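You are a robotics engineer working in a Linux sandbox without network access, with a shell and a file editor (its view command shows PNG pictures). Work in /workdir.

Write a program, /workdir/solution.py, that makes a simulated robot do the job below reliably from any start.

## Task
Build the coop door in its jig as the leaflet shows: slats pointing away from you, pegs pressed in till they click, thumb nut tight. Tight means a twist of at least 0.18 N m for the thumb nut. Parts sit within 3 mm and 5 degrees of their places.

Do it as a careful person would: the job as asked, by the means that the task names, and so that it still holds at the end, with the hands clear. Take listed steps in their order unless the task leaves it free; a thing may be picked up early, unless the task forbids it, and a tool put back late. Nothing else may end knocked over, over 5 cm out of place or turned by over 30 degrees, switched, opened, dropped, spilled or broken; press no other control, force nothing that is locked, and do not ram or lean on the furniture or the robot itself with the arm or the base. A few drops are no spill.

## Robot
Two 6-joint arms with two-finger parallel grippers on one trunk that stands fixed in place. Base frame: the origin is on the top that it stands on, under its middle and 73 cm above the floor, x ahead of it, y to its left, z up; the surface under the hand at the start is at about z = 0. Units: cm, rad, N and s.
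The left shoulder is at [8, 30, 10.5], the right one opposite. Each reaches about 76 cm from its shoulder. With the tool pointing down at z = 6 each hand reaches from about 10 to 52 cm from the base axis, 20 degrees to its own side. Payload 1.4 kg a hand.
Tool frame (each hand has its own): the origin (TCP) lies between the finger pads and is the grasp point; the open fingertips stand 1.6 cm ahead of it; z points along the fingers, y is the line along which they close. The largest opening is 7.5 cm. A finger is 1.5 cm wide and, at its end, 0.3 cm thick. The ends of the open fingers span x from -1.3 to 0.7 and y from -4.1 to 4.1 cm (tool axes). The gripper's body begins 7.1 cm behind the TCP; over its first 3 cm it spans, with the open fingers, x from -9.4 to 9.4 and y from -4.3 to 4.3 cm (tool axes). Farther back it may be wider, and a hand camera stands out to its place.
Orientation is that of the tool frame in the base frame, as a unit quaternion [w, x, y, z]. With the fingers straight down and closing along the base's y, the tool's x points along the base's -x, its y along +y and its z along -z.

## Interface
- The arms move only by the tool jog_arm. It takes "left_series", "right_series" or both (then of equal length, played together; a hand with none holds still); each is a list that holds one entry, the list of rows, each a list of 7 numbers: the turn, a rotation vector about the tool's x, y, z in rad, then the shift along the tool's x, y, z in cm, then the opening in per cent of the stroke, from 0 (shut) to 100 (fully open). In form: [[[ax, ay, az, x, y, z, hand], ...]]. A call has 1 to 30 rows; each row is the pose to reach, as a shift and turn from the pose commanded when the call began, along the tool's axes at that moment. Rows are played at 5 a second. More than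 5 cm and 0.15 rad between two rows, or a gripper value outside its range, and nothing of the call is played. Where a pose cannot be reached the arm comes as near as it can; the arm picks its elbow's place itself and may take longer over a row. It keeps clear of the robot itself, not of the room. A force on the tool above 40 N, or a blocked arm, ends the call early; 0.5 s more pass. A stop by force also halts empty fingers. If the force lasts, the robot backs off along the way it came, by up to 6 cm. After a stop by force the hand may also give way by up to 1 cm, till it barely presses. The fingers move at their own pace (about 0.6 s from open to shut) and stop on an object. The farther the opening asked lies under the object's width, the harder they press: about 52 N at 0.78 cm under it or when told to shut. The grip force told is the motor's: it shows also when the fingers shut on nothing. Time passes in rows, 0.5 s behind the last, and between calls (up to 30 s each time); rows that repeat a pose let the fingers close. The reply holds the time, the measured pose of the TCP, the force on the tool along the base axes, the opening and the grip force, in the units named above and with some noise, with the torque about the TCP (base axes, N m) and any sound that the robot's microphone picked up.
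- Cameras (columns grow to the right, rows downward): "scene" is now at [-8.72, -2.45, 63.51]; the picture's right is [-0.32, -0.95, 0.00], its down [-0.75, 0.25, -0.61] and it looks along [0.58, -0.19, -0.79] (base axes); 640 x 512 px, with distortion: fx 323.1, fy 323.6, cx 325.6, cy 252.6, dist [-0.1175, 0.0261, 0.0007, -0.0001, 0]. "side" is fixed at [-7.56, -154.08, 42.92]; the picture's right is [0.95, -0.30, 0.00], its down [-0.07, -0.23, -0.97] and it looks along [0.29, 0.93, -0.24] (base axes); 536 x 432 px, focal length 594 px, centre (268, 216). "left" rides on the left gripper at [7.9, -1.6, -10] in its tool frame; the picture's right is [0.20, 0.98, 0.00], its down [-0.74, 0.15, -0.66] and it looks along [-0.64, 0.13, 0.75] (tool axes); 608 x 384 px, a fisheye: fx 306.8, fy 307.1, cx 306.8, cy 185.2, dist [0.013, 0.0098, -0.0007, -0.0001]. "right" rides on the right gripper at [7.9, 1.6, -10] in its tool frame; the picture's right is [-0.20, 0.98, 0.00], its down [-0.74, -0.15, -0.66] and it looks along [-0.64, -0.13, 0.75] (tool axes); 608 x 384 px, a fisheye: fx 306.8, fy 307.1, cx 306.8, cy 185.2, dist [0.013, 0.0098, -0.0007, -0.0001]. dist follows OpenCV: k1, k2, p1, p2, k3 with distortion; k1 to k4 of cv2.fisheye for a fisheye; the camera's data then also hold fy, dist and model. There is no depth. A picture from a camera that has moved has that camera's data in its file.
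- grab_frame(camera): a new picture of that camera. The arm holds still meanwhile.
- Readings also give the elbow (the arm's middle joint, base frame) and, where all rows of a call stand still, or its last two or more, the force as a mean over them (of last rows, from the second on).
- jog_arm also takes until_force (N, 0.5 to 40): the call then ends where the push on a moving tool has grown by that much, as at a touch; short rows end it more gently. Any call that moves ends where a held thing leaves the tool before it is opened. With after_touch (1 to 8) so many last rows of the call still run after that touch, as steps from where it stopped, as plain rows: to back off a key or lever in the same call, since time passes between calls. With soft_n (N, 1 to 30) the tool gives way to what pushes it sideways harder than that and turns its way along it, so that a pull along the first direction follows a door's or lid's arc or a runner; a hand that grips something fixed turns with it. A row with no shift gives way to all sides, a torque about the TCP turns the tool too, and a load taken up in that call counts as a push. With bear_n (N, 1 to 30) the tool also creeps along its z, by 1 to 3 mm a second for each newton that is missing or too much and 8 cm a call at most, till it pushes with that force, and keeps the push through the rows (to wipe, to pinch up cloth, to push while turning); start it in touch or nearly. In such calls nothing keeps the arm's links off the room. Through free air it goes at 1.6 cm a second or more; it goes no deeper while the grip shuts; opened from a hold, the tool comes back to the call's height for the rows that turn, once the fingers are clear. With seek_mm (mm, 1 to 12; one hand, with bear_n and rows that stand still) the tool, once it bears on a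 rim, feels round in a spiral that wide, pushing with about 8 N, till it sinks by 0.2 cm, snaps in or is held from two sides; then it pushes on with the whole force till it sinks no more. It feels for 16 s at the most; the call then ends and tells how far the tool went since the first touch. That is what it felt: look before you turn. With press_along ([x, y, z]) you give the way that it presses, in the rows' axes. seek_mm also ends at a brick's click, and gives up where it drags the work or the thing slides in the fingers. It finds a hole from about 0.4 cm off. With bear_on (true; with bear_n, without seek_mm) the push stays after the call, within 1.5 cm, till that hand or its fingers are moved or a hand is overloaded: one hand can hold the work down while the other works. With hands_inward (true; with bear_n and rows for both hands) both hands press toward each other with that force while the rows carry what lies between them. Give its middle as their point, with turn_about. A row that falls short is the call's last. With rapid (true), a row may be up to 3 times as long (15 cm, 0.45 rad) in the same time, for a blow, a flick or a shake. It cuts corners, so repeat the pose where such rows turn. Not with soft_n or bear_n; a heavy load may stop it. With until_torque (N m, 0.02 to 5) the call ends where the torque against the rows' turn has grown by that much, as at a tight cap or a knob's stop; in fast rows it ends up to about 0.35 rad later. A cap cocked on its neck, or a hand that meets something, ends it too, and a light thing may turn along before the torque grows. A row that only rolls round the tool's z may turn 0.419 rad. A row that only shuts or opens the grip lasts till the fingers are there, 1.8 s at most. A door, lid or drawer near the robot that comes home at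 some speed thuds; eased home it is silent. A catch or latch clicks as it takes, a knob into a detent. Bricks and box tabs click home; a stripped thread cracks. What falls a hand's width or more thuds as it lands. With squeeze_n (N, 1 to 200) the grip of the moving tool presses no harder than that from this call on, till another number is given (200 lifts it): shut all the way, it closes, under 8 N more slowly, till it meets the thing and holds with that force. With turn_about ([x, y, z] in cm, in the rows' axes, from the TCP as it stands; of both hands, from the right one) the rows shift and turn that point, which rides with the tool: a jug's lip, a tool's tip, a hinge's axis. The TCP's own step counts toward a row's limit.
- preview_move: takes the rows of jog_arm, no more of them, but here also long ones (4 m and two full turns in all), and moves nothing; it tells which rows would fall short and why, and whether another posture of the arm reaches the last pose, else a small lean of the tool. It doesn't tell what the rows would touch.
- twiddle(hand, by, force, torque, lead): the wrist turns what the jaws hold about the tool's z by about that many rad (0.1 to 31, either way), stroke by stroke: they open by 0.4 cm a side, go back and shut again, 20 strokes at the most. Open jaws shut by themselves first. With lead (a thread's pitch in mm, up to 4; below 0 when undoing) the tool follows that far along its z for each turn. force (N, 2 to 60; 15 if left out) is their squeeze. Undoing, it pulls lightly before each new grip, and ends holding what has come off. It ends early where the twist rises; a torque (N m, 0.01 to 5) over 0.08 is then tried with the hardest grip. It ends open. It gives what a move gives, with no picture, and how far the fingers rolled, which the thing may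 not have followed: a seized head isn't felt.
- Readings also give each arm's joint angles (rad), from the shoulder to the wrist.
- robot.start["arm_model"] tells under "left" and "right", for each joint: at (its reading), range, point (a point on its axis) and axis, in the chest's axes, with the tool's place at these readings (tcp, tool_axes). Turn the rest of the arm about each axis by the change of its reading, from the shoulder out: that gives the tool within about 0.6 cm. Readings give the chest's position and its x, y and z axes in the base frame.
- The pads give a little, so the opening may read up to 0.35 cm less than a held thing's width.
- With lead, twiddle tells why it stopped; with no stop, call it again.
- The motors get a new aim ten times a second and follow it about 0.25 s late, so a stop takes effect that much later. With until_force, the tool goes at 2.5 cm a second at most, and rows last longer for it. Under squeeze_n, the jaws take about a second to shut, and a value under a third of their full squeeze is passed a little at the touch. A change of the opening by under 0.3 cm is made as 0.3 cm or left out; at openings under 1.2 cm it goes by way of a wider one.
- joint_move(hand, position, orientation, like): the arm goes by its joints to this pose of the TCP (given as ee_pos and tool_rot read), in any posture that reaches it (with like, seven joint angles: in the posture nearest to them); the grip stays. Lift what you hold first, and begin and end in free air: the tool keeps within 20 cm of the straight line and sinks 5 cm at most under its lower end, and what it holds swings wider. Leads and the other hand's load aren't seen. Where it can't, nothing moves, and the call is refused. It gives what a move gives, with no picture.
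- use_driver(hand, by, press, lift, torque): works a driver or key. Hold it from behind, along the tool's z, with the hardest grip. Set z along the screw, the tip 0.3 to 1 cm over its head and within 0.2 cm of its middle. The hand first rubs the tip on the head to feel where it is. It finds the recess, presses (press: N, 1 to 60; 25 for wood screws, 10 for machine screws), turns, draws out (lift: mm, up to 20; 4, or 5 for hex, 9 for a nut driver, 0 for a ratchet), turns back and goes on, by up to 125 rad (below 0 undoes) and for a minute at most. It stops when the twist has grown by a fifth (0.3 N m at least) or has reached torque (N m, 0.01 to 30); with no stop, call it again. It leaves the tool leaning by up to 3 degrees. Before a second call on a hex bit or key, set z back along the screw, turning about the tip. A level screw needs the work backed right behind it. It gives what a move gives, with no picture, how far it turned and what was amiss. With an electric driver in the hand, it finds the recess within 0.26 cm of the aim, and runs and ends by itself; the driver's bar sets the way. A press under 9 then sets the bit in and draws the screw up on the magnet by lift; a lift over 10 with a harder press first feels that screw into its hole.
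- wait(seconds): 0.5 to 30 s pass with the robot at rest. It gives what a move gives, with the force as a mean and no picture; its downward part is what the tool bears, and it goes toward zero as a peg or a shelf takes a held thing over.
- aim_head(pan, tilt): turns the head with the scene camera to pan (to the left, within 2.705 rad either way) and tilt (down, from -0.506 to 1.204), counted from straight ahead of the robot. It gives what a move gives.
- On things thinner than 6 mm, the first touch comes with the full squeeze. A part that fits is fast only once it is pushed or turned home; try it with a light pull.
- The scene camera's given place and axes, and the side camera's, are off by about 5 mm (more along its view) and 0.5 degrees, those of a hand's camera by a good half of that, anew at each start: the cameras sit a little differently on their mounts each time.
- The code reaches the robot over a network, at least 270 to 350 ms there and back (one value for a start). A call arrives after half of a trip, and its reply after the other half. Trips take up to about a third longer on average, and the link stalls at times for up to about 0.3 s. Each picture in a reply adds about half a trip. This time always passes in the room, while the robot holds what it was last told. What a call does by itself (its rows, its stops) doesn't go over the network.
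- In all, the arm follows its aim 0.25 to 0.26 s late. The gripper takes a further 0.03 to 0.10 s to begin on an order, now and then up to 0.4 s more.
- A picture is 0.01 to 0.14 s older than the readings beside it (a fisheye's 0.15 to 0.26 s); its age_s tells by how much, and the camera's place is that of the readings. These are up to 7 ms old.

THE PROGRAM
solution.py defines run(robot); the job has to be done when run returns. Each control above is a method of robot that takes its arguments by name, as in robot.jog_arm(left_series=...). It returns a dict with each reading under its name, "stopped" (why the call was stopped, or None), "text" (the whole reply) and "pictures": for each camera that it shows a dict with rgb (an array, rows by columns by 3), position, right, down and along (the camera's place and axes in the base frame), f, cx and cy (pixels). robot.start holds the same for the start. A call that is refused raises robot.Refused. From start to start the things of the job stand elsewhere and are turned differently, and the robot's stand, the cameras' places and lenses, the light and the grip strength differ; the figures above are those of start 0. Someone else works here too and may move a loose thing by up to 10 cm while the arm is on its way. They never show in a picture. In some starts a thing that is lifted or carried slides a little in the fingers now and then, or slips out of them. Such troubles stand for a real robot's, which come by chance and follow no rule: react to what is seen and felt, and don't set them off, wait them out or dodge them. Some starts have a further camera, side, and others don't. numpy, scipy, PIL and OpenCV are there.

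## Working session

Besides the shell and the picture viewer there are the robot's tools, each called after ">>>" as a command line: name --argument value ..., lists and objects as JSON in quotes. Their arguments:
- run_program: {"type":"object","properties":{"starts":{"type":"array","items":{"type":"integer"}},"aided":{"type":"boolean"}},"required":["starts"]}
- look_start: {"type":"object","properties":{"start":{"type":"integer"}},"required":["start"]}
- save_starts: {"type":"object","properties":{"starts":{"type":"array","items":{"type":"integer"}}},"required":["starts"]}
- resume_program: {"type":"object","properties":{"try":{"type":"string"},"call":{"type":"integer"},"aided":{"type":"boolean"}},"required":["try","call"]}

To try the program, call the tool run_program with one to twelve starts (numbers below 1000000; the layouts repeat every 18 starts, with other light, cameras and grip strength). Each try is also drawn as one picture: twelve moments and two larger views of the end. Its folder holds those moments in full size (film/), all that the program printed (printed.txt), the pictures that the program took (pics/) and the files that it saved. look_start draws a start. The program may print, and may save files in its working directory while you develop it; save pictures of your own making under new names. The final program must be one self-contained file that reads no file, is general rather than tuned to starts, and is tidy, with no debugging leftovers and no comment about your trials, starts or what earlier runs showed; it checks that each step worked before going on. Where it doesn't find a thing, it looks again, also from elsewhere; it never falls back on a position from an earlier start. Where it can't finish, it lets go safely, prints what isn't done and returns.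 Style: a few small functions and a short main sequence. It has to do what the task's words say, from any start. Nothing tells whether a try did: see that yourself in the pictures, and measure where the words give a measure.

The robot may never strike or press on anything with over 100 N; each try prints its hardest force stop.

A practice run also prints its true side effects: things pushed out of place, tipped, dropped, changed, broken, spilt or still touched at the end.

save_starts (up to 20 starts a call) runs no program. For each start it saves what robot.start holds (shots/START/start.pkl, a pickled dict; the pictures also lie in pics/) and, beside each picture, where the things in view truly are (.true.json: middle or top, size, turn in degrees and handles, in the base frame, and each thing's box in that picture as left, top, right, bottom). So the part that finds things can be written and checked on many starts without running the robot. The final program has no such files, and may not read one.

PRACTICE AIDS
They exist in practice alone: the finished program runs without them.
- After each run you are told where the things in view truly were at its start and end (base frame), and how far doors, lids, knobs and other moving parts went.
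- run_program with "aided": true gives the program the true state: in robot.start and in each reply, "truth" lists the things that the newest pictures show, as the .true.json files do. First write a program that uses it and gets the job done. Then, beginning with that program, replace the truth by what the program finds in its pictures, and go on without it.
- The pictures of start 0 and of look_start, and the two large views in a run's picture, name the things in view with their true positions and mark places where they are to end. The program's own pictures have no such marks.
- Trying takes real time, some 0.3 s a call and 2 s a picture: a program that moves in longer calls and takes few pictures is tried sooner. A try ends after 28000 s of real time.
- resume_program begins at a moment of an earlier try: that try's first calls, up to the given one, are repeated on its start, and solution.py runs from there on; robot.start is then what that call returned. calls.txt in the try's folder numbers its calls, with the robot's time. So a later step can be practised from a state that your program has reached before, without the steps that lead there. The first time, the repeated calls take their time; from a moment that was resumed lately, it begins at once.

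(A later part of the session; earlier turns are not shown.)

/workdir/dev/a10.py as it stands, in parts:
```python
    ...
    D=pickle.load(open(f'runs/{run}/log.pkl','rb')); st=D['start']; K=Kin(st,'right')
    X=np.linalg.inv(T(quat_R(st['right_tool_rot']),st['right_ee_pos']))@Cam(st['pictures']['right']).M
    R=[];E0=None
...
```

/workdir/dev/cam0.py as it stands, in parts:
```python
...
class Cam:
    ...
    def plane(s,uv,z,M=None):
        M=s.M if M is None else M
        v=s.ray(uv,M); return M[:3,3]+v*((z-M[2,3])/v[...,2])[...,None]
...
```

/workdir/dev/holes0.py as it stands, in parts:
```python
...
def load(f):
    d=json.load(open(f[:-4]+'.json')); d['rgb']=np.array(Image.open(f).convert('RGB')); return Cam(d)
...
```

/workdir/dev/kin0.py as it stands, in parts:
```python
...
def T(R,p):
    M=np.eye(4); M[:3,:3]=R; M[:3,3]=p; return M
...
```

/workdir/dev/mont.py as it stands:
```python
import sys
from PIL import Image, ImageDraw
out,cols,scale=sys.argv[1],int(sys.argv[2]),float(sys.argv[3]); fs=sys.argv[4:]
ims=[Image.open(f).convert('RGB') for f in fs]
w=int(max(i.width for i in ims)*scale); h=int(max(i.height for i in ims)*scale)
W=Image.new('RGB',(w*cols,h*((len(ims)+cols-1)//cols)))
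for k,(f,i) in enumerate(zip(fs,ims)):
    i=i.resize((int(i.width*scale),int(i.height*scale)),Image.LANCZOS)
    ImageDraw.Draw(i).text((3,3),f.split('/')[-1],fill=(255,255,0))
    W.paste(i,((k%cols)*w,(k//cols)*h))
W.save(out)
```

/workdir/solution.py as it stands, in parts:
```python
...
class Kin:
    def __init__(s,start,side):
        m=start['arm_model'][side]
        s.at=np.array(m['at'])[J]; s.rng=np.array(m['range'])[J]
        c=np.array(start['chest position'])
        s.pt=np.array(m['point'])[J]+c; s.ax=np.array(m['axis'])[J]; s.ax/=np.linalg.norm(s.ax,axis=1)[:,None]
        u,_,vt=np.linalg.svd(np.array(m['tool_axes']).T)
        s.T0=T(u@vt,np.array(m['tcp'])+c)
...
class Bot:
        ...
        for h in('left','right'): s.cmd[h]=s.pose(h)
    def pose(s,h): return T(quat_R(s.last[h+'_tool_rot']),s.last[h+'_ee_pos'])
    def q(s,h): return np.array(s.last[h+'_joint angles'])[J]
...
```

```bash
cd /workdir && cat > src/10_geo.py <<'E'
"""Builds the coop door in its jig: brace, four slats, eight pegs, turn button, thumb nut.

Lengths are in cm, headings and tilts in degrees, poses are 4 x 4 matrices in the base frame.
"""
import cv2
import numpy as np
from scipy import ndimage
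from scipy.optimize import least_squares
from scipy.spatial.transform import Rotation

inv, norm = np.linalg.inv, np.linalg.norm


class Trouble(Exception):
    """A step can't be finished."""


# ---------------------------------------------------------------- geometry

def pose(shift=(0, 0, 0), turn=(0, 0, 0)):
    """Pose (or array of poses) from a shift and a rotation vector."""
    shift, turn = np.broadcast_arrays(np.asarray(shift, float), np.asarray(turn, float))
    M = np.zeros(shift.shape[:-1] + (4, 4))
    M[..., :3, :3] = Rotation.from_rotvec(turn.reshape(-1, 3).copy()).as_matrix().reshape(M[..., :3, :3].shape)
    M[..., :3, 3], M[..., 3, 3] = shift, 1
    return M


def from_axes(axes, place):
    u, _, vt = np.linalg.svd(np.transpose(axes))
    M = pose(place)
    M[:3, :3] = u @ vt
    return M


def twist(M):
    """Rotation vector and shift of a pose, as six numbers."""
    return np.concatenate([Rotation.from_matrix(M[..., :3, :3]).as_rotvec(), M[..., :3, 3]], -1)


def about(axis, degrees):
    return pose(turn=np.radians(degrees)[..., None] * np.eye(3)[axis])


def flat(x, y, z=0.0, yaw=0.0):
    return pose(np.stack(np.broadcast_arrays(x, y, z), -1)) @ about(2, np.asarray(yaw, float))


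def tool(x, y, z, yaw=0.0, tilt=0.0):
    """Tool pose. Yaw is the heading from the hand's camera to its fingers; tilt swings them that way."""
    return flat(x, y, z, yaw) @ about(1, 180.0 - np.asarray(tilt, float))


def up(height):
    return flat(0, 0, height)


def carry(M, points):
    """Points moved by a pose (or by each of an array of poses)."""
    return np.asarray(points, float) @ np.swapaxes(M[..., :3, :3], -1, -2) + M[..., None, :3, 3]


def heading(M):
    return np.degrees(np.arctan2(M[..., 1, 0], M[..., 0, 0]))


def wrap(degrees, period=360):
    return (degrees + period / 2) % period - period / 2


def combos(*values):
    """Every combination of the values, as one flat array for each."""
    return [a.ravel().astype(float) for a in np.meshgrid(*values, indexing="ij")]


E
cat > src/20_view.py <<'E'
# ---------------------------------------------------------------- pictures

class View:
    """A picture with its lens and pose. Its tones are brightness, red/green and green/blue, all as logs."""

    def __init__(self, picture):
        self.rgb = np.asarray(picture["rgb"], np.float32)
        self.pose = from_axes([picture["right"], picture["down"], picture["along"]], picture["position"])
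        self.focal = np.array([picture["f"], picture.get("fy", picture["f"])])
        self.centre = np.array([picture["cx"], picture["cy"]])
        self.dist = np.r_[picture.get("dist", []), np.zeros(5)]
        self.fisheye = picture.get("model") == "fisheye"
        logs = np.log(cv2.GaussianBlur(self.rgb, (0, 0), 0.7) + 4)
        self.tones = np.dstack([logs.mean(2), logs[..., 0] - logs[..., 1], logs[..., 1] - logs[..., 2]])
        self.clear = np.ones(self.rgb.shape[:2], np.float32)

    def bend(self, d):
        """The lens' distortion of ideal picture coordinates."""
        k, r2 = self.dist, (d * d).sum(-1, keepdims=True)
        if self.fisheye:
            return d * (1 + r2 * (k[0] + r2 * (k[1] + r2 * (k[2] + r2 * k[3]))))
        p, r2 = k[[3, 2]], np.minimum(r2, 3)
        return d * (1 + r2 * (k[0] + r2 * (k[1] + r2 * k[4])) + 2 * (d @ p)[..., None]) + p * r2

    def project(self, local):
        """Pixels of points given in the camera's own axes."""
        side = np.maximum(norm(local[..., :2], axis=-1), 1e-9)
        scale = np.arctan2(side, local[..., 2]) / side if self.fisheye else 1 / np.maximum(local[..., 2], 1e-3)
        return self.bend(local[..., :2] * scale[..., None]) * self.focal + self.centre

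    def pixel(self, points):
        return self.project((np.asarray(points, float) - self.pose[:3, 3]) @ self.pose[:3, :3])

    def ray(self, pixels):
        """Directions of pixels in the camera's own axes."""
        seen = (np.asarray(pixels, float) - self.centre) / self.focal
        d = seen.copy()
        for _ in range(20):
            d += seen - self.bend(d)
        r = np.maximum(norm(d, axis=-1, keepdims=True), 1e-9)
        angle = r if self.fisheye else np.arctan(r)
        return np.concatenate([d / r * np.sin(angle), np.cos(angle)], -1)

    def ground(self, pixels, height):
        """Where the pixels' rays meet a level plane."""
        way = self.ray(pixels) @ self.pose[:3, :3].T
        return self.pose[:3, 3] + way * ((height - self.pose[2, 3]) / np.minimum(way[..., 2], -0.05))[..., None]

    def sample(self, pixels):
        """Tones at a 2-d array of pixels, and whether each is in clear view."""
        u, v = np.moveaxis(pixels, -1, 0).astype(np.float32)
        return (cv2.remap(self.tones, u, v, cv2.INTER_LINEAR, borderMode=cv2.BORDER_REPLICATE),
                cv2.remap(self.clear, u, v, cv2.INTER_LINEAR) > 0.99)

    def plan(self, low, high, height, step):
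        """The view from above of a level rectangle: its points, tones and clear part (rows run along x)."""
        x, y = np.meshgrid(*[np.arange(a, b, step) for a, b in zip(low[:2], high[:2])], indexing="ij")
        points = np.dstack([x, y, np.full_like(x, height)])
        return (points, *self.sample(self.pixel(points)))


E
cat > src/30_arm.py <<'E'
# ---------------------------------------------------------------- arms

JOINTS = [0, 1, 3, 4, 5, 6]
FRICTION = np.array([2.5, 4, 3, 7, 7, 10]) * 1e-3      # how far each joint trails its aim, rad
SHAKE = np.r_[np.repeat(np.linspace(2.2, 0.6, 8) * np.resize([1, -1], 8), 2), 0, 0]
# What an arm's readings are off by, as typical sizes: joint zeros, sag per N m, stand, camera mount.
ZEROS, SAG, STAND, MOUNT = slice(0, 6), slice(6, 12), slice(12, 18), slice(18, 24)
SPREAD = np.r_[[0.03] * 6, 1e-6, 0.002, 0.002, 0.015, 0.015, 0.005, 1, 1, 0.4, 0.01, 0.01, 1e-6, [0.3] * 3, [0.006] * 3]


class Arm:
    """One arm, driven in true poses by way of its fitted errors."""

    def __init__(self, robot, side):
        self.robot, self.side, self.reply = robot, side, robot.start
        model, chest = robot.start["arm_model"][side], np.array(robot.start["chest position"])
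        self.zero, self.limits = np.array(model["at"])[JOINTS], np.array(model["range"])[JOINTS].T
        self.points, self.axes = np.array(model["point"])[JOINTS] + chest, np.array(model["axis"])[JOINTS]
        self.axes /= norm(self.axes, axis=1, keepdims=True)
        self.home = from_axes(model["tool_axes"], model["tcp"] + chest)
        self.base = self.points[0]
        self.mount = inv(self.reading()) @ View(robot.start["pictures"][side]).pose
        self.errors = np.zeros(len(SPREAD))
        self.q = self.joints(self.reading(), self.zero)      # the joint angles last aimed at
        self.opening, self.load, self.sounds = 7.5, None, ""

    def read(self, name):
        return self.reply[f"{self.side}_{name}"]

    def reading(self):
        return pose(self.read("ee_pos"), Rotation.from_quat(np.roll(self.read("tool_rot"), -1)).as_rotvec())

    def chain(self, q):
        """Tool pose, joint places and joint axes of the ideal arm."""
        M, places, axes = np.eye(4), [], []
        for i, (point, axis) in enumerate(zip(self.points, self.axes)):
            link = pose(turn=(q[..., i] - self.zero[i])[..., None] * axis)
            link[..., :3, 3] = point - link[..., :3, :3] @ point
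            M = M @ link
            places.append(M[..., :3, :3] @ point + M[..., :3, 3])
            axes.append(M[..., :3, :3] @ axis)
        return M @ self.home, np.stack(places, -2), np.stack(axes, -2)

    def joints(self, goal, q, rounds=4):
        """Joint angles that bring the ideal arm nearest to the goal, starting from q."""
        q = np.broadcast_to(q, goal.shape[:-2] + (6,))
        for _ in range(rounds):
            M, places, axes = self.chain(q)
            turn = np.cross(M[..., :3, :3], goal[..., :3, :3], axis=-2).sum(-1) / 2
            miss = np.concatenate([goal[..., :3, 3] - M[..., :3, 3], 20 * turn], -1)
            rates = np.concatenate([np.cross(axes, M[..., None, :3, 3] - places), 20 * axes], -1)
            step = np.linalg.solve(rates @ np.swapaxes(rates, -1, -2) + 0.2 * np.eye(6), rates @ miss[..., None])[..., 0]
            step /= np.maximum(1, np.abs(step).max(-1, keepdims=True) / 0.5)
            q = np.clip(q + step, self.limits[0] + 0.03, self.limits[1] - 0.03)
        return q

    def weight(self, q):
        """The torque of the arm's own weight at each joint, N m."""
        M, places, axes = self.chain(q)
        lumps = [(1, 1.3, places[..., 1:3, :].mean(-2)), (2, 0.9, places[..., 2:4, :].mean(-2)),
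                 (3, 0.47, places[..., 4, :]), (4, 0.37, places[..., 5, :]), (5, 0.75, carry(M, [[-4, 0, -8]])[..., 0, :])]
        return sum((np.arange(6) <= last) * (axes * np.cross(at[..., None, :] - places, [0, 0, -0.098 * mass])).sum(-1)
                   for last, mass, at in lumps)

    def stand(self, errors):
        return pose(self.base + errors[STAND][:3], errors[STAND][3:]) @ pose(-self.base)

    def true(self, q, errors=None, weight=None):
        """Where the tool really is at these joint readings."""
        errors = self.errors if errors is None else errors
        weight = self.weight(q) if weight is None else weight
        return self.stand(errors) @ self.chain(q + errors[ZEROS] + errors[SAG] * weight)[0]

    def eye(self, errors=None):
        """The hand camera's pose in the tool frame."""
        errors = self.errors if errors is None else errors
        return self.mount @ pose(errors[MOUNT][:3], errors[MOUNT][3:])

    def solve(self, goal, q=None):
        """Joint readings that truly bring the tool to the goal, and whether they do."""
        if q is None:
            way = goal[..., :2, 3] - 18 * goal[..., :2, 2] - self.base[:2]
            bearing = np.arctan2(way[..., 1], way[..., 0])
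            roll = np.radians(wrap(np.degrees(bearing - np.arctan2(-goal[..., 0, 1], goal[..., 1, 1]))))
            q = np.stack(np.broadcast_arrays(bearing, 0.4, 1.3, 0.9, 1.57, np.clip(roll, -1.9, 1.9)), -1)
        for rounds in (6, 6, 3):
            q = self.joints(goal @ inv(self.true(q)) @ self.chain(q)[0], q, rounds)
        return q, np.abs((self.true(q) - goal) * [20, 20, 20, 1]).max((-1, -2)) < 0.03

    def aim(self):
        """The true pose last aimed at."""
        return self.true(self.q)

    def where(self):
        """The true pose by the last reading."""
        return self.true(self.joints(self.reading(), self.q))

    def note(self, reply):
        self.reply = reply
        self.sounds += reply["text"]
        return reply

    def play(self, rows, **options):
        """Runs rows of joint angles. False if the arm was stopped on the way."""
        for first in range(0, len(rows), 30):
            part = np.array(rows[first:first + 30])
            steps = twist(inv(self.chain(self.q)[0]) @ self.chain(part)[0])
            series = np.c_[steps, np.full(len(part), self.opening / 7.5 * 100)].tolist()
            self.q = part[-1]
            if self.note(self.robot.jog_arm(**{self.side + "_series": [series]}, **options))["stopped"]:
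                self.sync()
                return False
        return True

    def sync(self):
        self.q = self.joints(self.reading(), self.q, 8)

    def rows(self, waypoints, pace):
        """Rows from the present aim through joint waypoints, at most pace cm apart."""
        rows = [self.q]
        for q in waypoints:
            step = np.diff(self.chain(np.linspace(rows[-1], q, 9))[0], axis=0)
            need = max(norm(step[:, :3, 3], axis=1).max() / pace, norm(step[:, :3, :3], axis=(1, 2)).max() / 0.17)
            rows += list(np.linspace(rows[-1], q, int(8 * need) + 2)[1:])
        return rows[1:]

    def shake(self, q, size=1.0):
        """Rows that rock the joints about q, less and less, so that friction leaves them there."""
        return list(q + size * SHAKE[:, None] * FRICTION * [1, 1, -1, 1, 1, 1])

    def follow(self, waypoints, pace=3.0, settle=False):
        """Goes through joint waypoints in free air."""
        rows = self.rows(waypoints, pace)
        if not self.play(rows + (self.shake(rows[-1]) if settle else rows[-1:])):
            return False
        if settle:
            self.sync()
        return True

    def line(self, goal):
        """Joint waypoints of the straight way to the goal."""
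        begin = self.aim()
        whole = twist(inv(begin) @ goal)
        parts = np.linspace(0, 1, int(max(norm(whole[3:]) / 3, norm(whole[:3]) / 0.12)) + 2)[1:, None]
        return list(self.solve(begin @ pose(parts * whole[3:], parts * whole[:3]), self.q)[0])

    def move(self, goal, pace=3.0, settle=False):
        return self.follow(self.line(goal), pace, settle)

    def grip(self, opening, **options):
        self.opening = opening
        self.play([self.q] * 5, **options)
        return self.read("gripper_width")

    def snap(self):
        """A picture of the hand's camera, with its true pose and the joint readings that go with it."""
        view = View(self.robot.grab_frame(camera=self.side)["pictures"][self.side])
        view.q = self.joints(view.pose @ inv(self.mount), self.q)
        view.pose = self.true(view.q) @ self.eye()
        return view


E
cat > dev/tail.py <<'E'


# ---------------------------------------------------------------- DEV
import pickle as _pk, time as _tm, traceback as _tb
class Logger:
    def __init__(s, robot): s._r = robot; s.start = robot.start; s.log = []; s.Refused = robot.Refused; s.truth = robot.start.get('truth')
    def __getattr__(s, name):
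        def call(**k):
            r = getattr(s._r, name)(**k)
            e = dict(r); e['pictures'] = {c: {a: b for a, b in p.items() if a != 'rgb'} for c, p in (r.get('pictures') or {}).items()}
            s.log.append(dict(name=name, args=k, reply=e))
            if r.get('truth'): s.truth = r['truth']
            if r.get('stopped'): print('  [%d] %s stopped: %s' % (len(s.log), name, r['stopped']))
            return r
        return call
_run = run
DEV = {}
def run(robot):
    r = Logger(robot); DEV['robot'] = r; t = _tm.process_time()
    try: _run(r)
    except Exception: print(_tb.format_exc())
    finally:
        _pk.dump(dict(start=robot.start, log=r.log, extra={k: v for k, v in DEV.items() if k != 'robot'}), open('log.pkl', 'wb'))
        print('calls', len(r.log), 'cpu %.0f' % (_tm.process_time() - t))
E
cat > dev/e1.py <<'E'
def run(robot):
    R,L=Arm(robot,'right'),Arm(robot,'left')
    def polar(a,b,r,z,yaw=0,tilt=0,side=0):
        return tool(a.base[0]+r*np.cos(np.radians(b)),a.base[1]+r*np.sin(np.radians(b)),z,b+yaw,tilt)@about(0,side)
    def go(a,G,shot=True):
        q,ok=a.solve(G)
        if not ok: print('unreach',a.side,G[:3,3].round(0))
        a.follow([q],settle=shot)
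        if shot: a.snap()
    go(R,polar(R,-100,30,14),False)
    robot.grab_frame(camera='scene')
    for v in [(-52,40,14,0,15),(-55,42,13,25,25),(-50,42,12,-25,10),(-45,38,13,0,0),(-35,30,14,0,0),(-30,26,13,60,10),(-20,36,13,-70,0),(-20,24,14,0,5),(-5,22,14,0,0),(-5,36,12,0,30),(-10,44,13,0,15),(-12,30,11,-95,-10),(-28,40,10,20,40),(0,26,14,0,0)]:
        go(L,polar(L,*v))
    robot.grab_frame(camera='scene')
    for v in [(24,26,14,-20,0),(24,28,14,0,12),(28,30,12,-60,0),(15,30,12,70,0),(20,32,12,-95,-25),(25,35,12,95,-35),(20,36,12,0,38),(18,27,13,0,12,15),
              (-12,24,14,0,0),(-15,42,13,0,20),(-28,32,12,-80,0),(-35,48,11,0,40),(-38,24,13,0,5),(-48,38,12,70,25),(-55,42,13,0,15),(-62,24,14,0,0),(-75,32,12,-80,20),(-82,36,12,0,30),(-92,24,13,0,0),(-60,26,12,90,0),(-20,22,12,-90,0)]:
        go(R,polar(R,*v))
E
cat > dev/build.sh <<'E'
#!/bin/bash
# usage: dev/build.sh [extra files...]   (dev build, with logger)
cd /workdir; cat src/[0-9]*.py "$@" dev/tail.py > solution.py; python3 -m py_compile solution.py && wc -l solution.py
E
chmod +x dev/build.sh; dev/build.sh dev/e1.py
cat > dev/fake.py <<'E'
"""kinematic stand-in: checks rows, returns the start's pictures"""
import sys,pickle,time,numpy as np
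from scipy.spatial.transform import Rotation as Rot
class Fake:
    class Refused(Exception): pass
    def __init__(s,n,S):
        s.start=pickle.load(open(f'/workdir/shots/{n}/start.pkl','rb')); s.S=S; s.state=dict(s.start); s.M={}; s.X={}; s.rows=0
        for h in('left','right'):
            a=S['Arm'](s,h); s.M[h]=a.reading(); s.X[h]=a.mount
    def jog_arm(s,**k):
        for h in s.M:
            if h+'_series' in k:
                r=np.array(k[h+'_series'][0]); assert len(r)<=30; s.rows+=len(r)
                P=s.S['pose'](np.r_[[[0,0,0]],r[:,3:6]],np.r_[[[0,0,0]],r[:,:3]]); d=s.S['twist'](np.linalg.inv(P[:-1])@P[1:])
                assert np.linalg.norm(d[:,3:],axis=1).max()<5 and np.linalg.norm(d[:,:3],axis=1).max()<.15,d
                s.M[h]=s.M[h]@P[-1]; s.state=dict(s.state); s.state[h+'_ee_pos']=s.M[h][:3,3]; s.state[h+'_tool_rot']=np.roll(Rot.from_matrix(s.M[h][:3,:3]).as_quat(),1)
        s.state['stopped']=None; s.state['pictures']={}
        return s.state
    def grab_frame(s,camera):
        p=dict(s.start['pictures'][camera])
        if camera in s.M:
            C=s.M[camera]@s.X[camera]; p.update(position=C[:3,3],right=C[:3,0],down=C[:3,1],along=C[:3,2])
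        return dict(pictures={camera:p},text='',stopped=None)
if __name__=='__main__':
    import os; S={}; exec(open('/workdir/solution.py').read(),S); os.chdir('/workdir/tmp')
    for n in sys.argv[1:]:
        r=Fake(int(n),S); t=time.time(); S['run'](r); print(n,'rows',r.rows,'time',time.time()-t)
E
timeout 200 python3 dev/fake.py 0 2
```

```text
339 solution.py
unreach left [33.  3. 13.]
unreach left [35. 24. 11.]
calls 87 cpu 1
0 rows 1050 time 0.5536537170410156
unreach left [33.  3. 13.]
unreach left [35. 24. 11.]
calls 87 cpu 1
2 rows 1055 time 0.595928430557251
```

>>> run_program --starts '[2,16,17,8]' --aided true

```text
start 2: the program ran to its end; ended at 273 s after 87 calls; force stops 0; side effects: none; picture: runs/009_start2/film.png
truly, at the start (base frame, cm): pointed brace middle [46.3, -43.5, 0.8], turned 2.0 degrees; pointed slat middle [33.0, 6.4, 0.6], turned -88.0 degrees; pointed slat middle [29.4, 16.6, 0.6], turned -82.0 degrees; pointed slat middle [38.0, 37.8, 0.6], turned 91.0 degrees; pointed slat middle [34.9, 26.9, 0.6], turned -86.0 degrees; turn button middle [23.3, -73.0, 0.6], turned -154.0 degrees; wooden peg middle [54.8, -54.5, 0.7], turned -14.0 degrees; wooden peg middle [19.0, -35.6, 0.7], turned -105.0 degrees; wooden peg middle [13.7, -63.6, 0.7], turned 152.0 degrees; wooden peg middle [19.5, -64.3, 0.7], turned 101.0 degrees; wooden peg middle [47.3, -66.8, 0.7], turned -73.0 degrees; wooden peg middle [18.5, -26.0, 0.7], turned -134.0 degrees; wooden peg middle [6.6, -46.6, 0.7], turned 166.0 degrees; wooden peg middle [36.3, -49.5, 0.7], turned 138.0 degrees; thumb nut middle [36.4, -69.2, 0.8], turned -76.0 degrees; door frame middle [37.0, -19.0, 4.3], turned -90.0 degrees
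truly, at the end (base frame, cm): pointed brace middle [46.3, -43.5, 0.8], turned 2.0 degrees; pointed slat middle [33.0, 6.4, 0.6], turned -88.0 degrees; pointed slat middle [29.4, 16.6, 0.6], turned -82.0 degrees; pointed slat middle [38.0, 37.8, 0.6], turned 91.0 degrees; pointed slat middle [34.9, 26.9, 0.6], turned -86.0 degrees; turn button middle [23.3, -73.0, 0.6], turned -154.0 degrees; wooden peg middle [54.8, -54.5, 0.7], turned -14.0 degrees; wooden peg middle [19.0, -35.6, 0.7], turned -105.0 degrees; wooden peg middle [13.7, -63.6, 0.7], turned 152.0 degrees; wooden peg middle [19.5, -64.3, 0.7], turned 101.0 degrees; wooden peg middle [47.3, -66.8, 0.7], turned -73.0 degrees; wooden peg middle [18.5, -26.0, 0.7], turned -134.0 degrees; wooden peg middle [6.6, -46.6, 0.7], turned 166.0 degrees; wooden peg middle [36.3, -49.5, 0.7], turned 138.0 degrees; thumb nut middle [36.4, -69.2, 0.8], turned -76.0 degrees; peg block middle [28.0, -57.5, 1.1], turned -90.0 degrees
unreach left [33.  3. 13.]
unreach left [35. 24. 11.]
calls 87 cpu 1

start 16: the program ran to its end; ended at 271 s after 87 calls; force stops 0; side effects: none; picture: runs/009_start16/film.png
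truly, at the start (base frame, cm): pointed brace middle [44.6, -43.1, 0.8], turned -1.0 degrees; pointed slat middle [33.5, 5.8, 0.6], turned -93.0 degrees; pointed slat middle [39.2, 12.9, 0.6], turned -90.0 degrees; pointed slat middle [32.6, 21.7, 0.6], turned 96.0 degrees; pointed slat middle [36.2, 33.7, 0.6], turned 80.0 degrees; turn button middle [40.4, -53.3, 0.6], turned -37.0 degrees; wooden peg middle [19.5, -64.2, 0.7], turned -11.0 degrees; wooden peg middle [30.4, -69.2, 0.7], turned 174.0 degrees; wooden peg middle [56.4, -57.7, 0.7], turned -38.0 degrees; wooden peg middle [25.7, -42.3, 0.7], turned 167.0 degrees; wooden peg middle [26.7, -38.7, 0.6], turned -115.0 degrees; wooden peg middle [14.3, -23.8, 0.7], turned -5.0 degrees; wooden peg middle [47.8, -71.2, 0.7], turned -115.0 degrees; wooden peg middle [49.0, -50.1, 0.7], turned -107.0 degrees; thumb nut middle [39.0, -62.2, 0.8], turned -154.0 degrees; peg block middle [28.0, -57.5, 1.1], turned -90.0 degrees
truly, at the end (base frame, cm): pointed brace middle [44.6, -43.1, 0.8], turned -1.0 degrees; pointed slat middle [33.5, 5.8, 0.6], turned -93.0 degrees; pointed slat middle [39.2, 12.9, 0.6], turned -90.0 degrees; pointed slat middle [32.6, 21.7, 0.6], turned 96.0 degrees; pointed slat middle [36.2, 33.7, 0.6], turned 80.0 degrees; turn button middle [40.4, -53.3, 0.6], turned -37.0 degrees; wooden peg middle [19.5, -64.2, 0.7], turned -11.0 degrees; wooden peg middle [30.4, -69.2, 0.7], turned 174.0 degrees; wooden peg middle [56.4, -57.7, 0.7], turned -38.0 degrees; wooden peg middle [25.7, -42.3, 0.7], turned 167.0 degrees; wooden peg middle [26.7, -38.7, 0.6], turned -115.0 degrees; wooden peg middle [14.3, -23.8, 0.7], turned -5.0 degrees; wooden peg middle [47.8, -71.2, 0.7], turned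 -115.0 degrees; wooden peg middle [49.0, -50.1, 0.7], turned -107.0 degrees; thumb nut middle [39.0, -62.2, 0.8], turned -154.0 degrees; peg block middle [28.0, -57.5, 1.1], turned -90.0 degrees
unreach left [33.  3. 13.]
unreach left [35. 24. 11.]
calls 87 cpu 1

start 17: the program ran to its end; ended at 269 s after 87 calls; force stops 0; side effects: none; picture: runs/009_start17/film.png
truly, at the start (base frame, cm): pointed brace middle [54.7, -51.4, 0.8], turned -48.0 degrees; pointed slat middle [34.2, 5.0, 0.6], turned -87.0 degrees; pointed slat middle [23.9, 13.0, 0.6], turned 89.0 degrees; pointed slat middle [56.9, 17.6, 0.6], turned 94.0 degrees; pointed slat middle [37.7, 31.4, 0.6], turned -115.0 degrees; turn button middle [54.9, -69.7, 0.6], turned 136.0 degrees; wooden peg middle [16.5, -23.7, 0.7], turned -95.0 degrees; wooden peg middle [39.3, -52.6, 0.7], turned 164.0 degrees; wooden peg middle [15.8, -58.1, 0.7], turned 114.0 degrees; wooden peg middle [24.2, -44.0, 0.7], turned 6.0 degrees; wooden peg middle [40.3, -64.0, 0.7], turned -103.0 degrees; wooden peg middle [39.1, -71.7, 0.7], turned -135.0 degrees; wooden peg middle [12.2, -71.7, 0.7], turned -116.0 degrees; wooden peg middle [17.9, -69.4, 0.7], turned -12.0 degrees; thumb nut middle [15.3, -40.4, 0.8], turned 44.0 degrees; peg block middle [28.0, -57.5, 1.1], turned -90.0 degrees
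truly, at the end (base frame, cm): pointed brace middle [54.7, -51.4, 0.8], turned -48.0 degrees; pointed slat middle [34.2, 5.0, 0.6], turned -87.0 degrees; pointed slat middle [23.9, 13.0, 0.6], turned 89.0 degrees; pointed slat middle [56.9, 17.6, 0.6], turned 94.0 degrees; pointed slat middle [37.7, 31.4, 0.6], turned -115.0 degrees; turn button middle [54.9, -69.7, 0.6], turned 136.0 degrees; wooden peg middle [16.5, -23.7, 0.7], turned -95.0 degrees; wooden peg middle [39.3, -52.6, 0.7], turned 164.0 degrees; wooden peg middle [15.8, -58.1, 0.7], turned 114.0 degrees; wooden peg middle [24.2, -44.0, 0.7], turned 6.0 degrees; wooden peg middle [40.3, -64.0, 0.7], turned -103.0 degrees; wooden peg middle [39.1, -71.7, 0.7], turned -135.0 degrees; wooden peg middle [12.2, -71.7, 0.7], turned -116.0 degrees; wooden peg middle [17.9, -69.4, 0.7], turned -12.0 degrees; thumb nut middle [15.3, -40.4, 0.8], turned 44.0 degrees; peg block middle [28.0, -57.5, 1.1], turned -90.0 degrees
unreach left [33.  3. 13.]
unreach left [35. 24. 11.]
calls 87 cpu 1

start 8: the program ran to its end; ended at 269 s after 87 calls; force stops 0; side effects: none; picture: runs/009_start8/film.png
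truly, at the start (base frame, cm): pointed brace middle [50.1, -59.2, 0.8], turned -89.0 degrees; pointed slat middle [46.5, 3.6, 0.6], turned -92.0 degrees; pointed slat middle [42.1, 12.6, 0.6], turned -94.0 degrees; pointed slat middle [37.6, 22.6, 0.6], turned 89.0 degrees; pointed slat middle [26.6, 30.9, 0.6], turned -87.0 degrees; turn button middle [12.0, -66.1, 0.6], turned 153.0 degrees; wooden peg middle [43.1, -47.2, 0.7], turned 179.0 degrees; wooden peg middle [32.3, -43.7, 0.7], turned 12.0 degrees; wooden peg middle [16.7, -52.8, 0.7], turned -111.0 degrees; wooden peg middle [34.4, -70.2, 0.7], turned -170.0 degrees; wooden peg middle [37.9, -57.2, 0.7], turned 0.0 degrees; wooden peg middle [18.7, -63.7, 0.7], turned 138.0 degrees; wooden peg middle [28.5, -39.5, 0.7], turned -43.0 degrees; wooden peg middle [20.1, -42.3, 0.7], turned -176.0 degrees; thumb nut middle [38.1, -40.1, 0.8], turned 54.0 degrees; peg block middle [28.0, -57.5, 1.1], turned -90.0 degrees
truly, at the end (base frame, cm): pointed brace middle [50.1, -59.2, 0.8], turned -89.0 degrees; pointed slat middle [46.5, 3.6, 0.6], turned -92.0 degrees; pointed slat middle [42.1, 12.6, 0.6], turned -94.0 degrees; pointed slat middle [37.6, 22.6, 0.6], turned 89.0 degrees; pointed slat middle [26.6, 30.9, 0.6], turned -87.0 degrees; turn button middle [12.0, -66.1, 0.6], turned 153.0 degrees; wooden peg middle [43.1, -47.2, 0.7], turned 179.0 degrees; wooden peg middle [32.3, -43.7, 0.7], turned 12.0 degrees; wooden peg middle [16.7, -52.8, 0.7], turned -111.0 degrees; wooden peg middle [34.4, -70.2, 0.7], turned -170.0 degrees; wooden peg middle [37.9, -57.2, 0.7], turned 0.0 degrees; wooden peg middle [18.7, -63.7, 0.7], turned 138.0 degrees; wooden peg middle [28.5, -39.5, 0.7], turned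 -43.0 degrees; wooden peg middle [20.1, -42.3, 0.7], turned -176.0 degrees; thumb nut middle [38.1, -40.1, 0.8], turned 54.0 degrees; peg block middle [28.0, -57.5, 1.1], turned -90.0 degrees
unreach left [33.  3. 13.]
unreach left [35. 24. 11.]
calls 87 cpu 1
```

```bash
cd /workdir && python3 dev/mont.py tmp/m.png 6 0.5 runs/009_start16/pics/0[0-9][1-9]_*.png runs/009_start16/pics/0[1-9]0_*.png; ls runs/009_start16/pics/*.png | wc -l
```

```text
41
```

View /workdir/tmp/m.png

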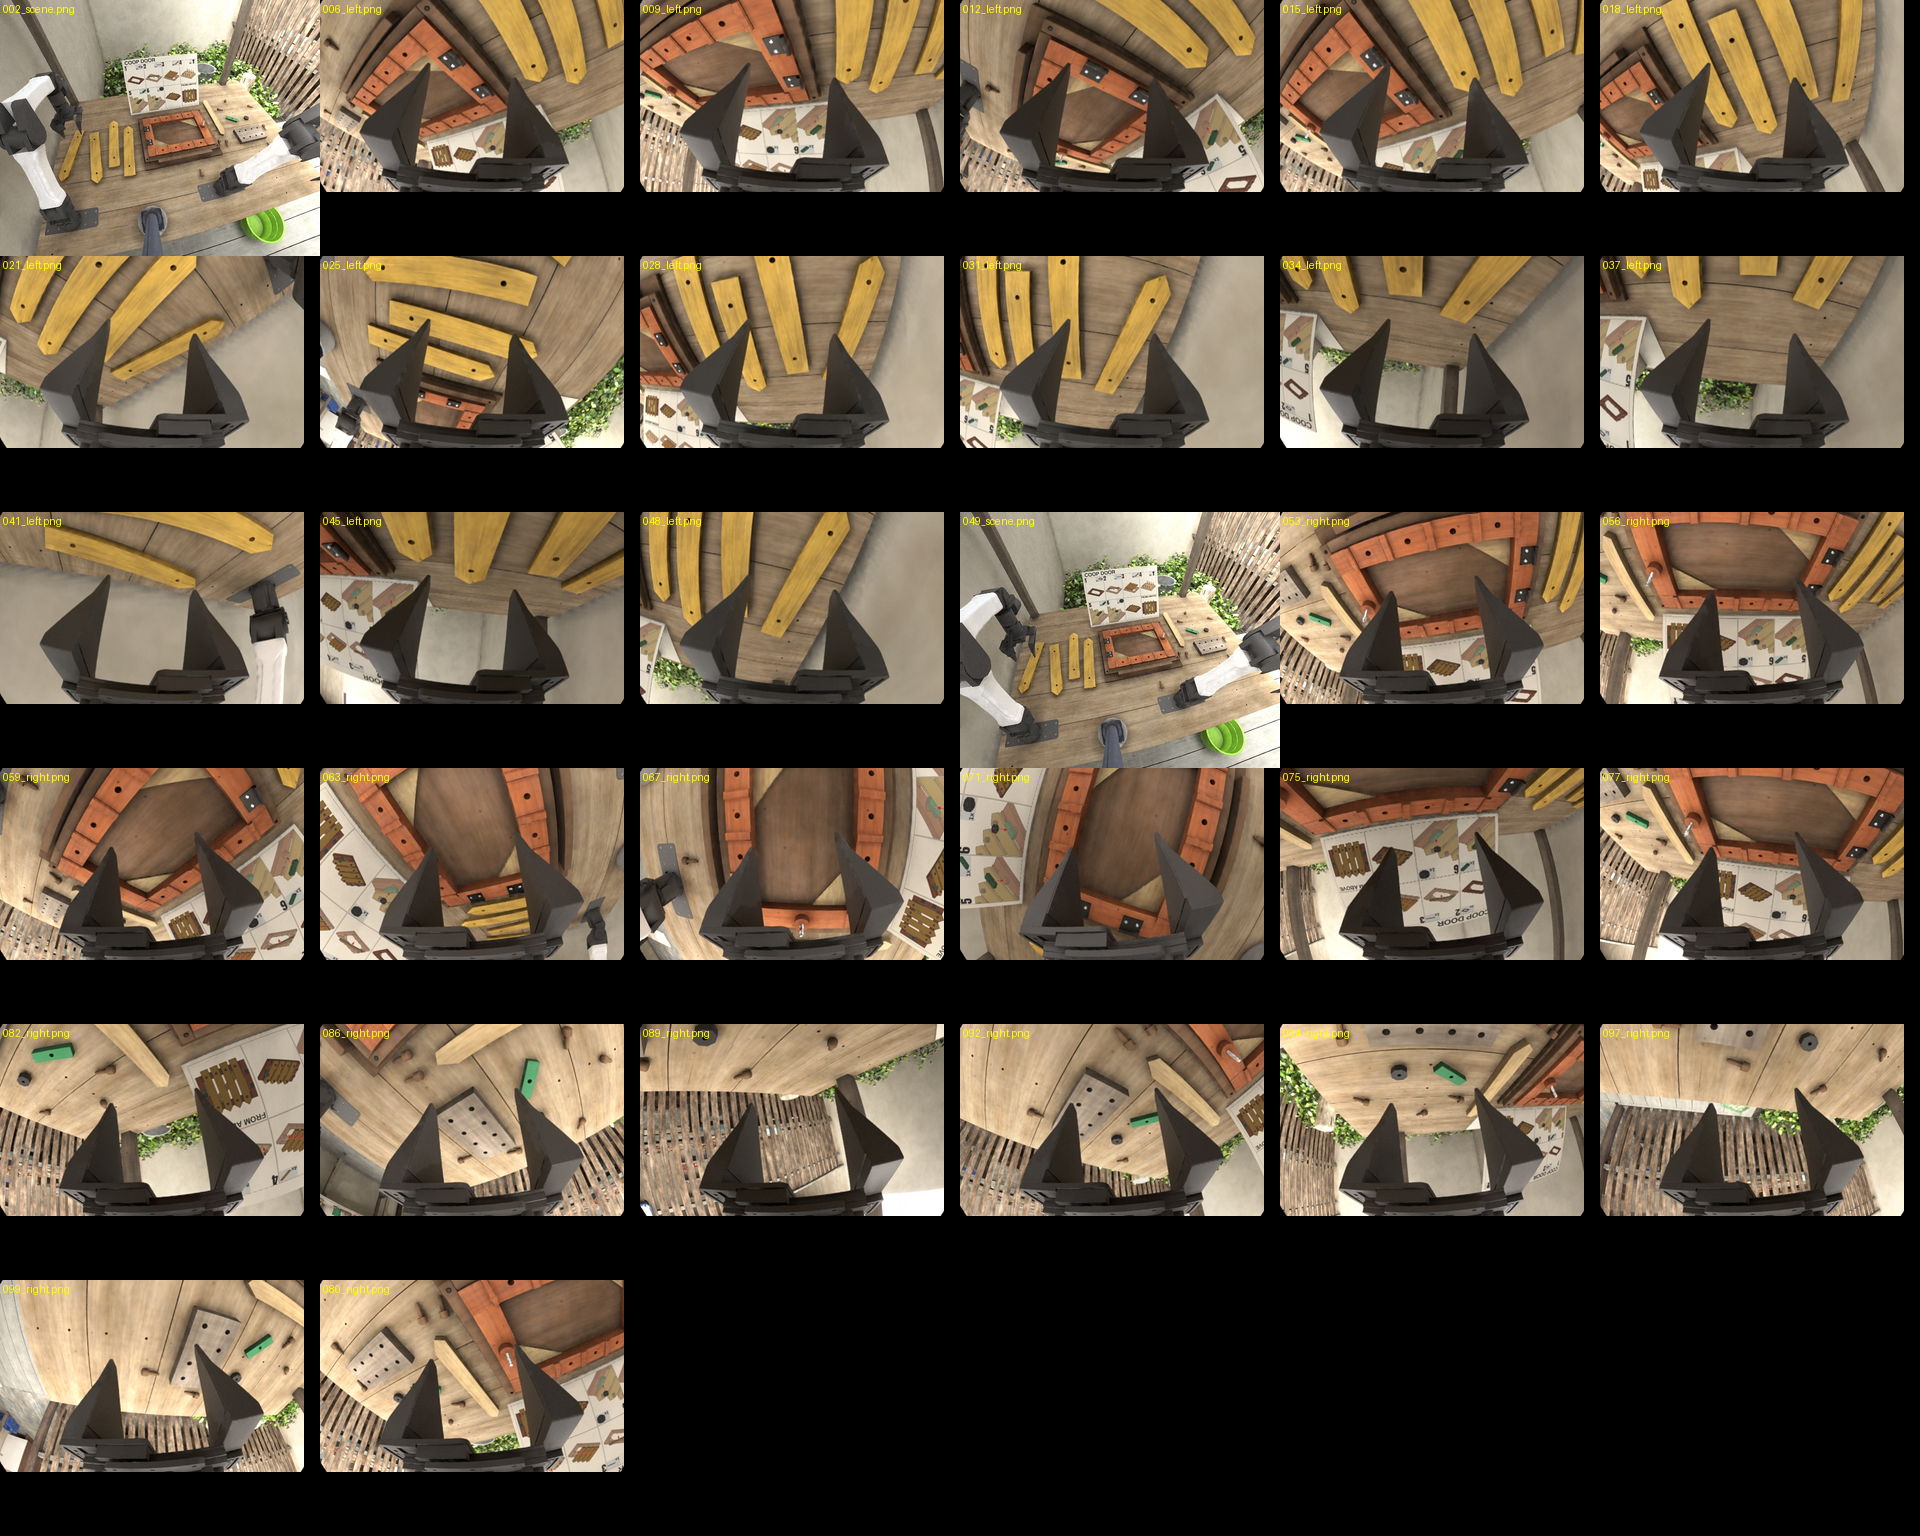

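```bash
cd /workdir && cat > dev/lib.py <<'E'
import sys,glob,pickle,json,time,os
from PIL import Image
for f in sorted(glob.glob('/workdir/src/[0-9]*.py')): exec(compile(open(f).read(),f,'exec'))
np.set_printoptions(suppress=True,linewidth=220,precision=2)
def load(run):
    D=pickle.load(open(f'/workdir/runs/{run}/log.pkl','rb')); fs=sorted((f for f in glob.glob(f'/workdir/runs/{run}/pics/*.png') if not os.path.basename(f).startswith('000')),key=lambda f:int(os.path.basename(f).split('_')[0])); i=0
    for e in D['log']:
        for c,p in e['reply']['pictures'].items():
            assert c in fs[i],(c,fs[i]); p['file']=fs[i]; i+=1
    return D
def pic(p):
    p=dict(p)
    if 'rgb' not in p: p['rgb']=np.array(Image.open(p['file']).convert('RGB'))
    return p
class Still:
    class Refused(Exception): pass
    def __init__(s,start): s.start=start
def pics(D,cam): return [e['reply']['pictures'][cam] for e in D['log'] if cam in e['reply']['pictures']]
def truth(D):
    best=[]
    for e in D['log']:
        t=e['reply'].get('truth')
        if t and len(t)>len(best): best=t
    return best
def save(a,f='/workdir/tmp/a.png'): Image.fromarray(np.clip(a,0,255).astype(np.uint8)).save(f)
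def tile(ims,cols):
    h=max(i.shape[0] for i in ims); w=max(i.shape[1] for i in ims); W=np.zeros((h*(-(-len(ims)//cols)),w*cols,3),np.float32)
    for k,i in enumerate(ims): W[k//cols*h:k//cols*h+i.shape[0],k%cols*w:k%cols*w+i.shape[1]]=i
    return W
E
python3 - <<'E'
exec(open('/workdir/dev/lib.py').read())
D=load('009_start16'); a=Arm(Still(D['start']),'left')
G=tool(35.3,23.8,11,-107,-10)
print(a.solve(G)); 
q=np.array([-.1,.4,1.3,.9,1.57,1.7])
for i in range(8):
    q=a.joints(G,q,1); print(q,a.chain(q)[0][:3,3])
way=G[:2,3]-18*G[:2,2]-a.base[:2]; print(way)
for e in D['log'][22:32]: print(e['name'],e['reply'].get('left_joint angles'))
E
```

```text
(array([0.31, 0.21, 1.65, 1.51, 1.95, 2.03]), np.False_)
[-0.05  0.1   1.8   0.7   1.63  1.88] [49.58 29.05 14.44]
[ 0.09 -0.26  2.3   0.58  1.81  2.03] [39.45 26.87 10.11]
[ 0.26 -0.35  2.35  0.7   1.97  2.03] [35.57 25.06  9.56]
[ 0.38 -0.34  2.31  0.84  2.09  2.03] [33.61 24.02  9.55]
[ 0.44 -0.25  2.21  0.97  2.16  2.03] [33.21 23.69  9.84]
[ 0.45 -0.14  2.09  1.09  2.19  2.03] [33.59 23.84 10.19]
[ 0.45 -0.06  2.    1.19  2.2   2.03] [33.71 23.9  10.42]
[0.45 0.02 1.91 1.29 2.2  2.03] [33.88 23.91 10.61]
[28.39 -9.17]
jog_arm [0.091, 0.024, 0.0, 1.859, 0.733, 1.574, -0.002]
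grab_frame None
jog_arm [0.173, 0.618, 0.0, 0.983, 1.281, 1.569, 0.003]
grab_frame None
jog_arm [0.311, 0.215, 0.0, 1.644, 1.478, 1.948, 2.03]
jog_arm [0.309, 0.215, 0.0, 1.644, 1.478, 1.948, 2.028]
grab_frame None
jog_arm [0.571, 0.07, 0.0, 1.955, 0.492, 1.834, 0.335]
jog_arm [0.569, 0.07, 0.0, 1.95, 0.492, 1.834, 0.333]
grab_frame None
```

```bash
cd /workdir && python3 - <<'E'
import re
s=open('src/30_arm.py').read()
s=s.replace("""            q = np.stack(np.broadcast_arrays(bearing, 0.4, 1.3, 0.9, 1.57, np.clip(roll, -1.9, 1.9)), -1)
""","""            mirror = self.axes[0, 2]
            q = np.stack(np.broadcast_arrays(mirror * bearing, 0.4, 1.3, 0.9, 1.57, mirror * np.clip(roll, -1.9, 1.9)), -1)
""")
open('src/30_arm.py','w').write(s)
exec(open('/workdir/dev/lib.py').read())
D=load('009_start16'); print(D['start']['arm_model']['left'])
rng=np.random.default_rng(0)
for side in('left','right'):
    a=Arm(Still(D['start']),side); a.errors=rng.normal(size=24)*SPREAD
    q=rng.uniform(a.limits[0]+.06,a.limits[1]-.06,(200000,6)); q[:,0]=rng.uniform(-1.7,1.7,len(q)); G=a.true(q)
    m=(G[:,2,3]>0)&(G[:,2,3]<18)&(G[:,2,2]<-.6)&(np.abs(G[:,2,1])<.15)&(norm(G[:,:2,3]-a.base[:2],axis=1)>14); G=G[m]; q=q[m]
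    t=time.time(); s,ok=a.solve(G); print(side,len(G),ok.mean(),time.time()-t,np.abs(s-q)[ok].max(1).round(2).max(), (np.abs(s-q)[ok].max(1)>.05).mean()); print(q[~ok][:12])
E
```

```text
{'at': [0.00436, 0.42848, 0.0, 1.36188, 1.34286, 1.56207, 0.01257], 'range': [[-2.58309, 3.01942], [-1.53589, 2.05949], [0.0, 0.0], [0.03491, 3.05433], [-1.53589, 1.53589], [0.03491, 3.10669], [-2.05949, 2.05949]], 'point': [[6.0, 30.0, -4.09], [8.0, 29.99, 0.0], [8.0, 29.99, 0.0], [18.97, 29.94, 24.02], [44.19, 29.83, 24.54], [48.2, 29.82, 17.17], [44.28, 29.8, 13.61]], 'axis': [[0.0, 0.0, -1.0], [0.0043, 1.0, 0.0], [0.0, 0.0, 0.0], [0.0043, 1.0, 0.0], [0.0043, 1.0, 0.0], [1.0, -0.0043, 0.0084], [-0.0084, 0.0088, 0.9999]], 'slides': [False, False, False, False, False, False, False], 'tcp': [39.99, 29.65, 0.47], 'tool_axes': [[-0.9999, -0.0083, -0.0083], [-0.0082, 0.9999, -0.0088], [0.0084, -0.0088, -0.9999]]}
left 1181 0.9915325994919559 0.08252906799316406 0.23 0.005123825789923143
[[-0.34 -1.46  0.33 -1.37  1.87 -0.44]
 [ 0.6   0.94  0.36  1.42  2.34  1.16]
 [ 0.09 -1.18  0.15 -1.23  1.74  0.  ]
 [-1.04 -1.35  2.72  1.46  2.3  -1.92]
 [-1.14 -1.35  0.19 -1.43  1.38  0.48]
 [-1.57 -1.47  0.18 -1.06  1.18  0.39]
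 [ 1.05 -1.32  2.98  1.36  0.68  1.66]
 [ 0.95 -1.33  0.15 -1.45  1.68  0.12]
 [ 0.26 -1.2   0.24 -1.46  1.15  0.45]
 [ 0.77 -1.24  0.26 -1.37  1.88 -0.1 ]]
right 1494 0.9812583668005355 0.11727261543273926 0.32 0.01227830832196453
[[ 0.49 -0.92  2.89  1.42  2.42 -0.98]
 [-1.47 -1.34  0.26 -1.45  1.96 -0.32]
 [ 1.21  0.57  1.62  0.52  2.37  0.97]
 [-0.31 -1.4   2.96  1.38  0.75  1.9 ]
 [ 0.71 -1.28  2.69  0.94  1.96  0.37]
 [ 0.98 -1.38  0.21 -1.42  1.39  0.32]
 [ 0.88  0.99  0.59  0.73  2.15  0.63]
 [-0.32 -0.8   2.99  1.13  0.79  1.27]
 [ 0.91 -1.39  0.19 -1.32  2.19 -0.58]
 [ 0.57 -1.2   0.12 -1.47  2.07 -0.46]
 [-1.13 -1.41  0.14 -1.46  0.92  0.74]
 [ 1.22 -1.43  0.51 -1.43  1.25  0.32]]
```

```bash
cd /workdir && cat > tmp/c1.py <<'E'
exec(open('/workdir/dev/lib.py').read())
def table_tone(view):
    _,tones,clear=view.plan((0,-76),(66,40),0,.7)
    count,*edges=np.histogram2d(*tones[clear][:,1:].T,bins=[np.arange(.05,.45,.01),np.arange(.1,.5,.01)])
    i,j=np.unravel_index(ndimage.gaussian_filter(count,1.5,mode='constant').argmax(),count.shape)
    return np.array([0,edges[0][i]+.005,edges[1][j]+.005])
for s in range(18):
    st=pickle.load(open(f'shots/{s}/start.pkl','rb')); print(s,*[table_tone(View(st['pictures'][c]))[1:] for c in('scene','left','right')],st['right_ee_pos'])
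for run in('009_start2','009_start16','009_start17','009_start8'):
    D=load(run)
    for c in('left','right'): print(run,c,np.array([table_tone(View(pic(p)))[1:] for p in pics(D,c)]).T.round(2),sep='\n')
ims=[]
for run in('009_start2','009_start16','009_start17','009_start8'):
    D=load(run)
    for c in('left','right'):
        S=np.array([pic(p)['rgb'] for p in pics(D,c)]).astype(np.float32); ims.append(np.percentile(S,75,axis=0))
save(tile(ims,3))
E
python3 tmp/c1.py
```

```text
0 [0.15 0.26] [0.32 0.29] [0.15 0.18] [8.69, -64.22, 13.16]
1 [0.12 0.18] [0.15 0.19] [0.14 0.19] [15.69, -53.69, 13.11]
2 [0.17 0.19] [0.16 0.19] [0.09 0.14] [39.92, -29.73, 13.06]
3 [0.18 0.23] [0.21 0.25] [0.17 0.22] [15.73, -53.66, 13.04]
4 [0.12 0.16] [0.16 0.19] [0.15 0.18] [15.71, -53.68, 13.07]
5 [0.16 0.27] [0.2  0.29] [0.24 0.3 ] [39.98, -29.69, 13.08]
6 [0.15 0.18] [0.15 0.18] [0.14 0.17] [8.63, -64.18, 13.16]
7 [0.16 0.21] [0.25 0.24] [0.17 0.19] [15.7, -53.69, 13.07]
8 [0.18 0.21] [0.19 0.22] [0.12 0.19] [15.74, -53.68, 13.06]
9 [0.15 0.23] [0.2  0.27] [0.19 0.25] [8.66, -64.2, 13.14]
10 [0.16 0.22] [0.19 0.24] [0.19 0.24] [6.93, -56.94, 12.3]
11 [0.14 0.2 ] [0.18 0.22] [0.16 0.19] [8.67, -64.21, 13.16]
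12 [0.11 0.18] [0.17 0.2 ] [0.12 0.17] [8.69, -64.19, 13.16]
13 [0.17 0.26] [0.11 0.22] [0.17 0.24] [15.71, -53.66, 13.09]
14 [0.15 0.18] [0.12 0.17] [0.12 0.15] [15.72, -53.72, 13.12]
15 [0.18 0.22] [0.2  0.22] [0.18 0.21] [8.67, -64.18, 13.19]
16 [0.14 0.21] [0.17 0.24] [0.16 0.22] [15.68, -53.69, 13.05]
17 [0.15 0.22] [0.12 0.21] [0.12 0.22] [8.67, -64.16, 13.17]
009_start2
left
[[0.14 0.14 0.14 0.14 0.14 0.16 0.15 0.16 0.16 0.16 0.16 0.16 0.16 0.16]
 [0.16 0.16 0.16 0.16 0.16 0.2  0.18 0.2  0.2  0.19 0.2  0.2  0.19 0.2 ]]
009_start2
right
[[0.09 0.1  0.09 0.09 0.09 0.09 0.1  0.1  0.09 0.09 0.09 0.09 0.09 0.1  0.09 0.09 0.09 0.1  0.09 0.09 0.09]
 [0.14 0.15 0.14 0.15 0.14 0.15 0.15 0.14 0.14 0.14 0.14 0.14 0.14 0.14 0.14 0.14 0.14 0.14 0.14 0.14 0.14]]
009_start16
left
[[0.15 0.17 0.16 0.17 0.17 0.17 0.08 0.17 0.17 0.17 0.17 0.17 0.17 0.17]
 [0.21 0.23 0.22 0.24 0.23 0.23 0.12 0.23 0.23 0.23 0.24 0.23 0.23 0.23]]
009_start16
right
[[0.17 0.18 0.16 0.17 0.16 0.17 0.18 0.16 0.16 0.16 0.16 0.16 0.16 0.16 0.16 0.16 0.16 0.16 0.16 0.16 0.16]
 [0.23 0.24 0.22 0.23 0.22 0.24 0.23 0.22 0.22 0.23 0.23 0.24 0.23 0.23 0.24 0.22 0.22 0.23 0.22 0.23 0.23]]
009_start17
left
[[0.1  0.1  0.1  0.11 0.11 0.12 0.11 0.12 0.12 0.12 0.12 0.12 0.12 0.12]
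 [0.19 0.19 0.18 0.19 0.2  0.21 0.2  0.21 0.21 0.21 0.21 0.21 0.21 0.21]]
009_start17
right
[[0.12 0.14 0.12 0.14 0.12 0.14 0.14 0.12 0.12 0.12 0.12 0.14 0.12 0.12 0.14 0.12 0.12 0.12 0.12 0.12 0.12]
 [0.21 0.22 0.2  0.21 0.21 0.21 0.22 0.21 0.21 0.21 0.21 0.23 0.21 0.22 0.23 0.21 0.21 0.21 0.21 0.21 0.21]]
009_start8
left
[[0.18 0.19 0.18 0.18 0.18 0.19 0.19 0.19 0.19 0.19 0.19 0.19 0.19 0.19]
 [0.21 0.22 0.21 0.21 0.22 0.23 0.23 0.22 0.22 0.23 0.23 0.23 0.23 0.22]]
009_start8
right
[[0.14 0.14 0.12 0.14 0.12 0.14 0.15 0.14 0.14 0.14 0.12 0.14 0.12 0.14 0.14 0.12 0.12 0.12 0.12 0.14 0.12]
 [0.2  0.19 0.19 0.19 0.19 0.2  0.2  0.2  0.2  0.2  0.19 0.2  0.19 0.19 0.2  0.19 0.19 0.2  0.2  0.19 0.19]]
```

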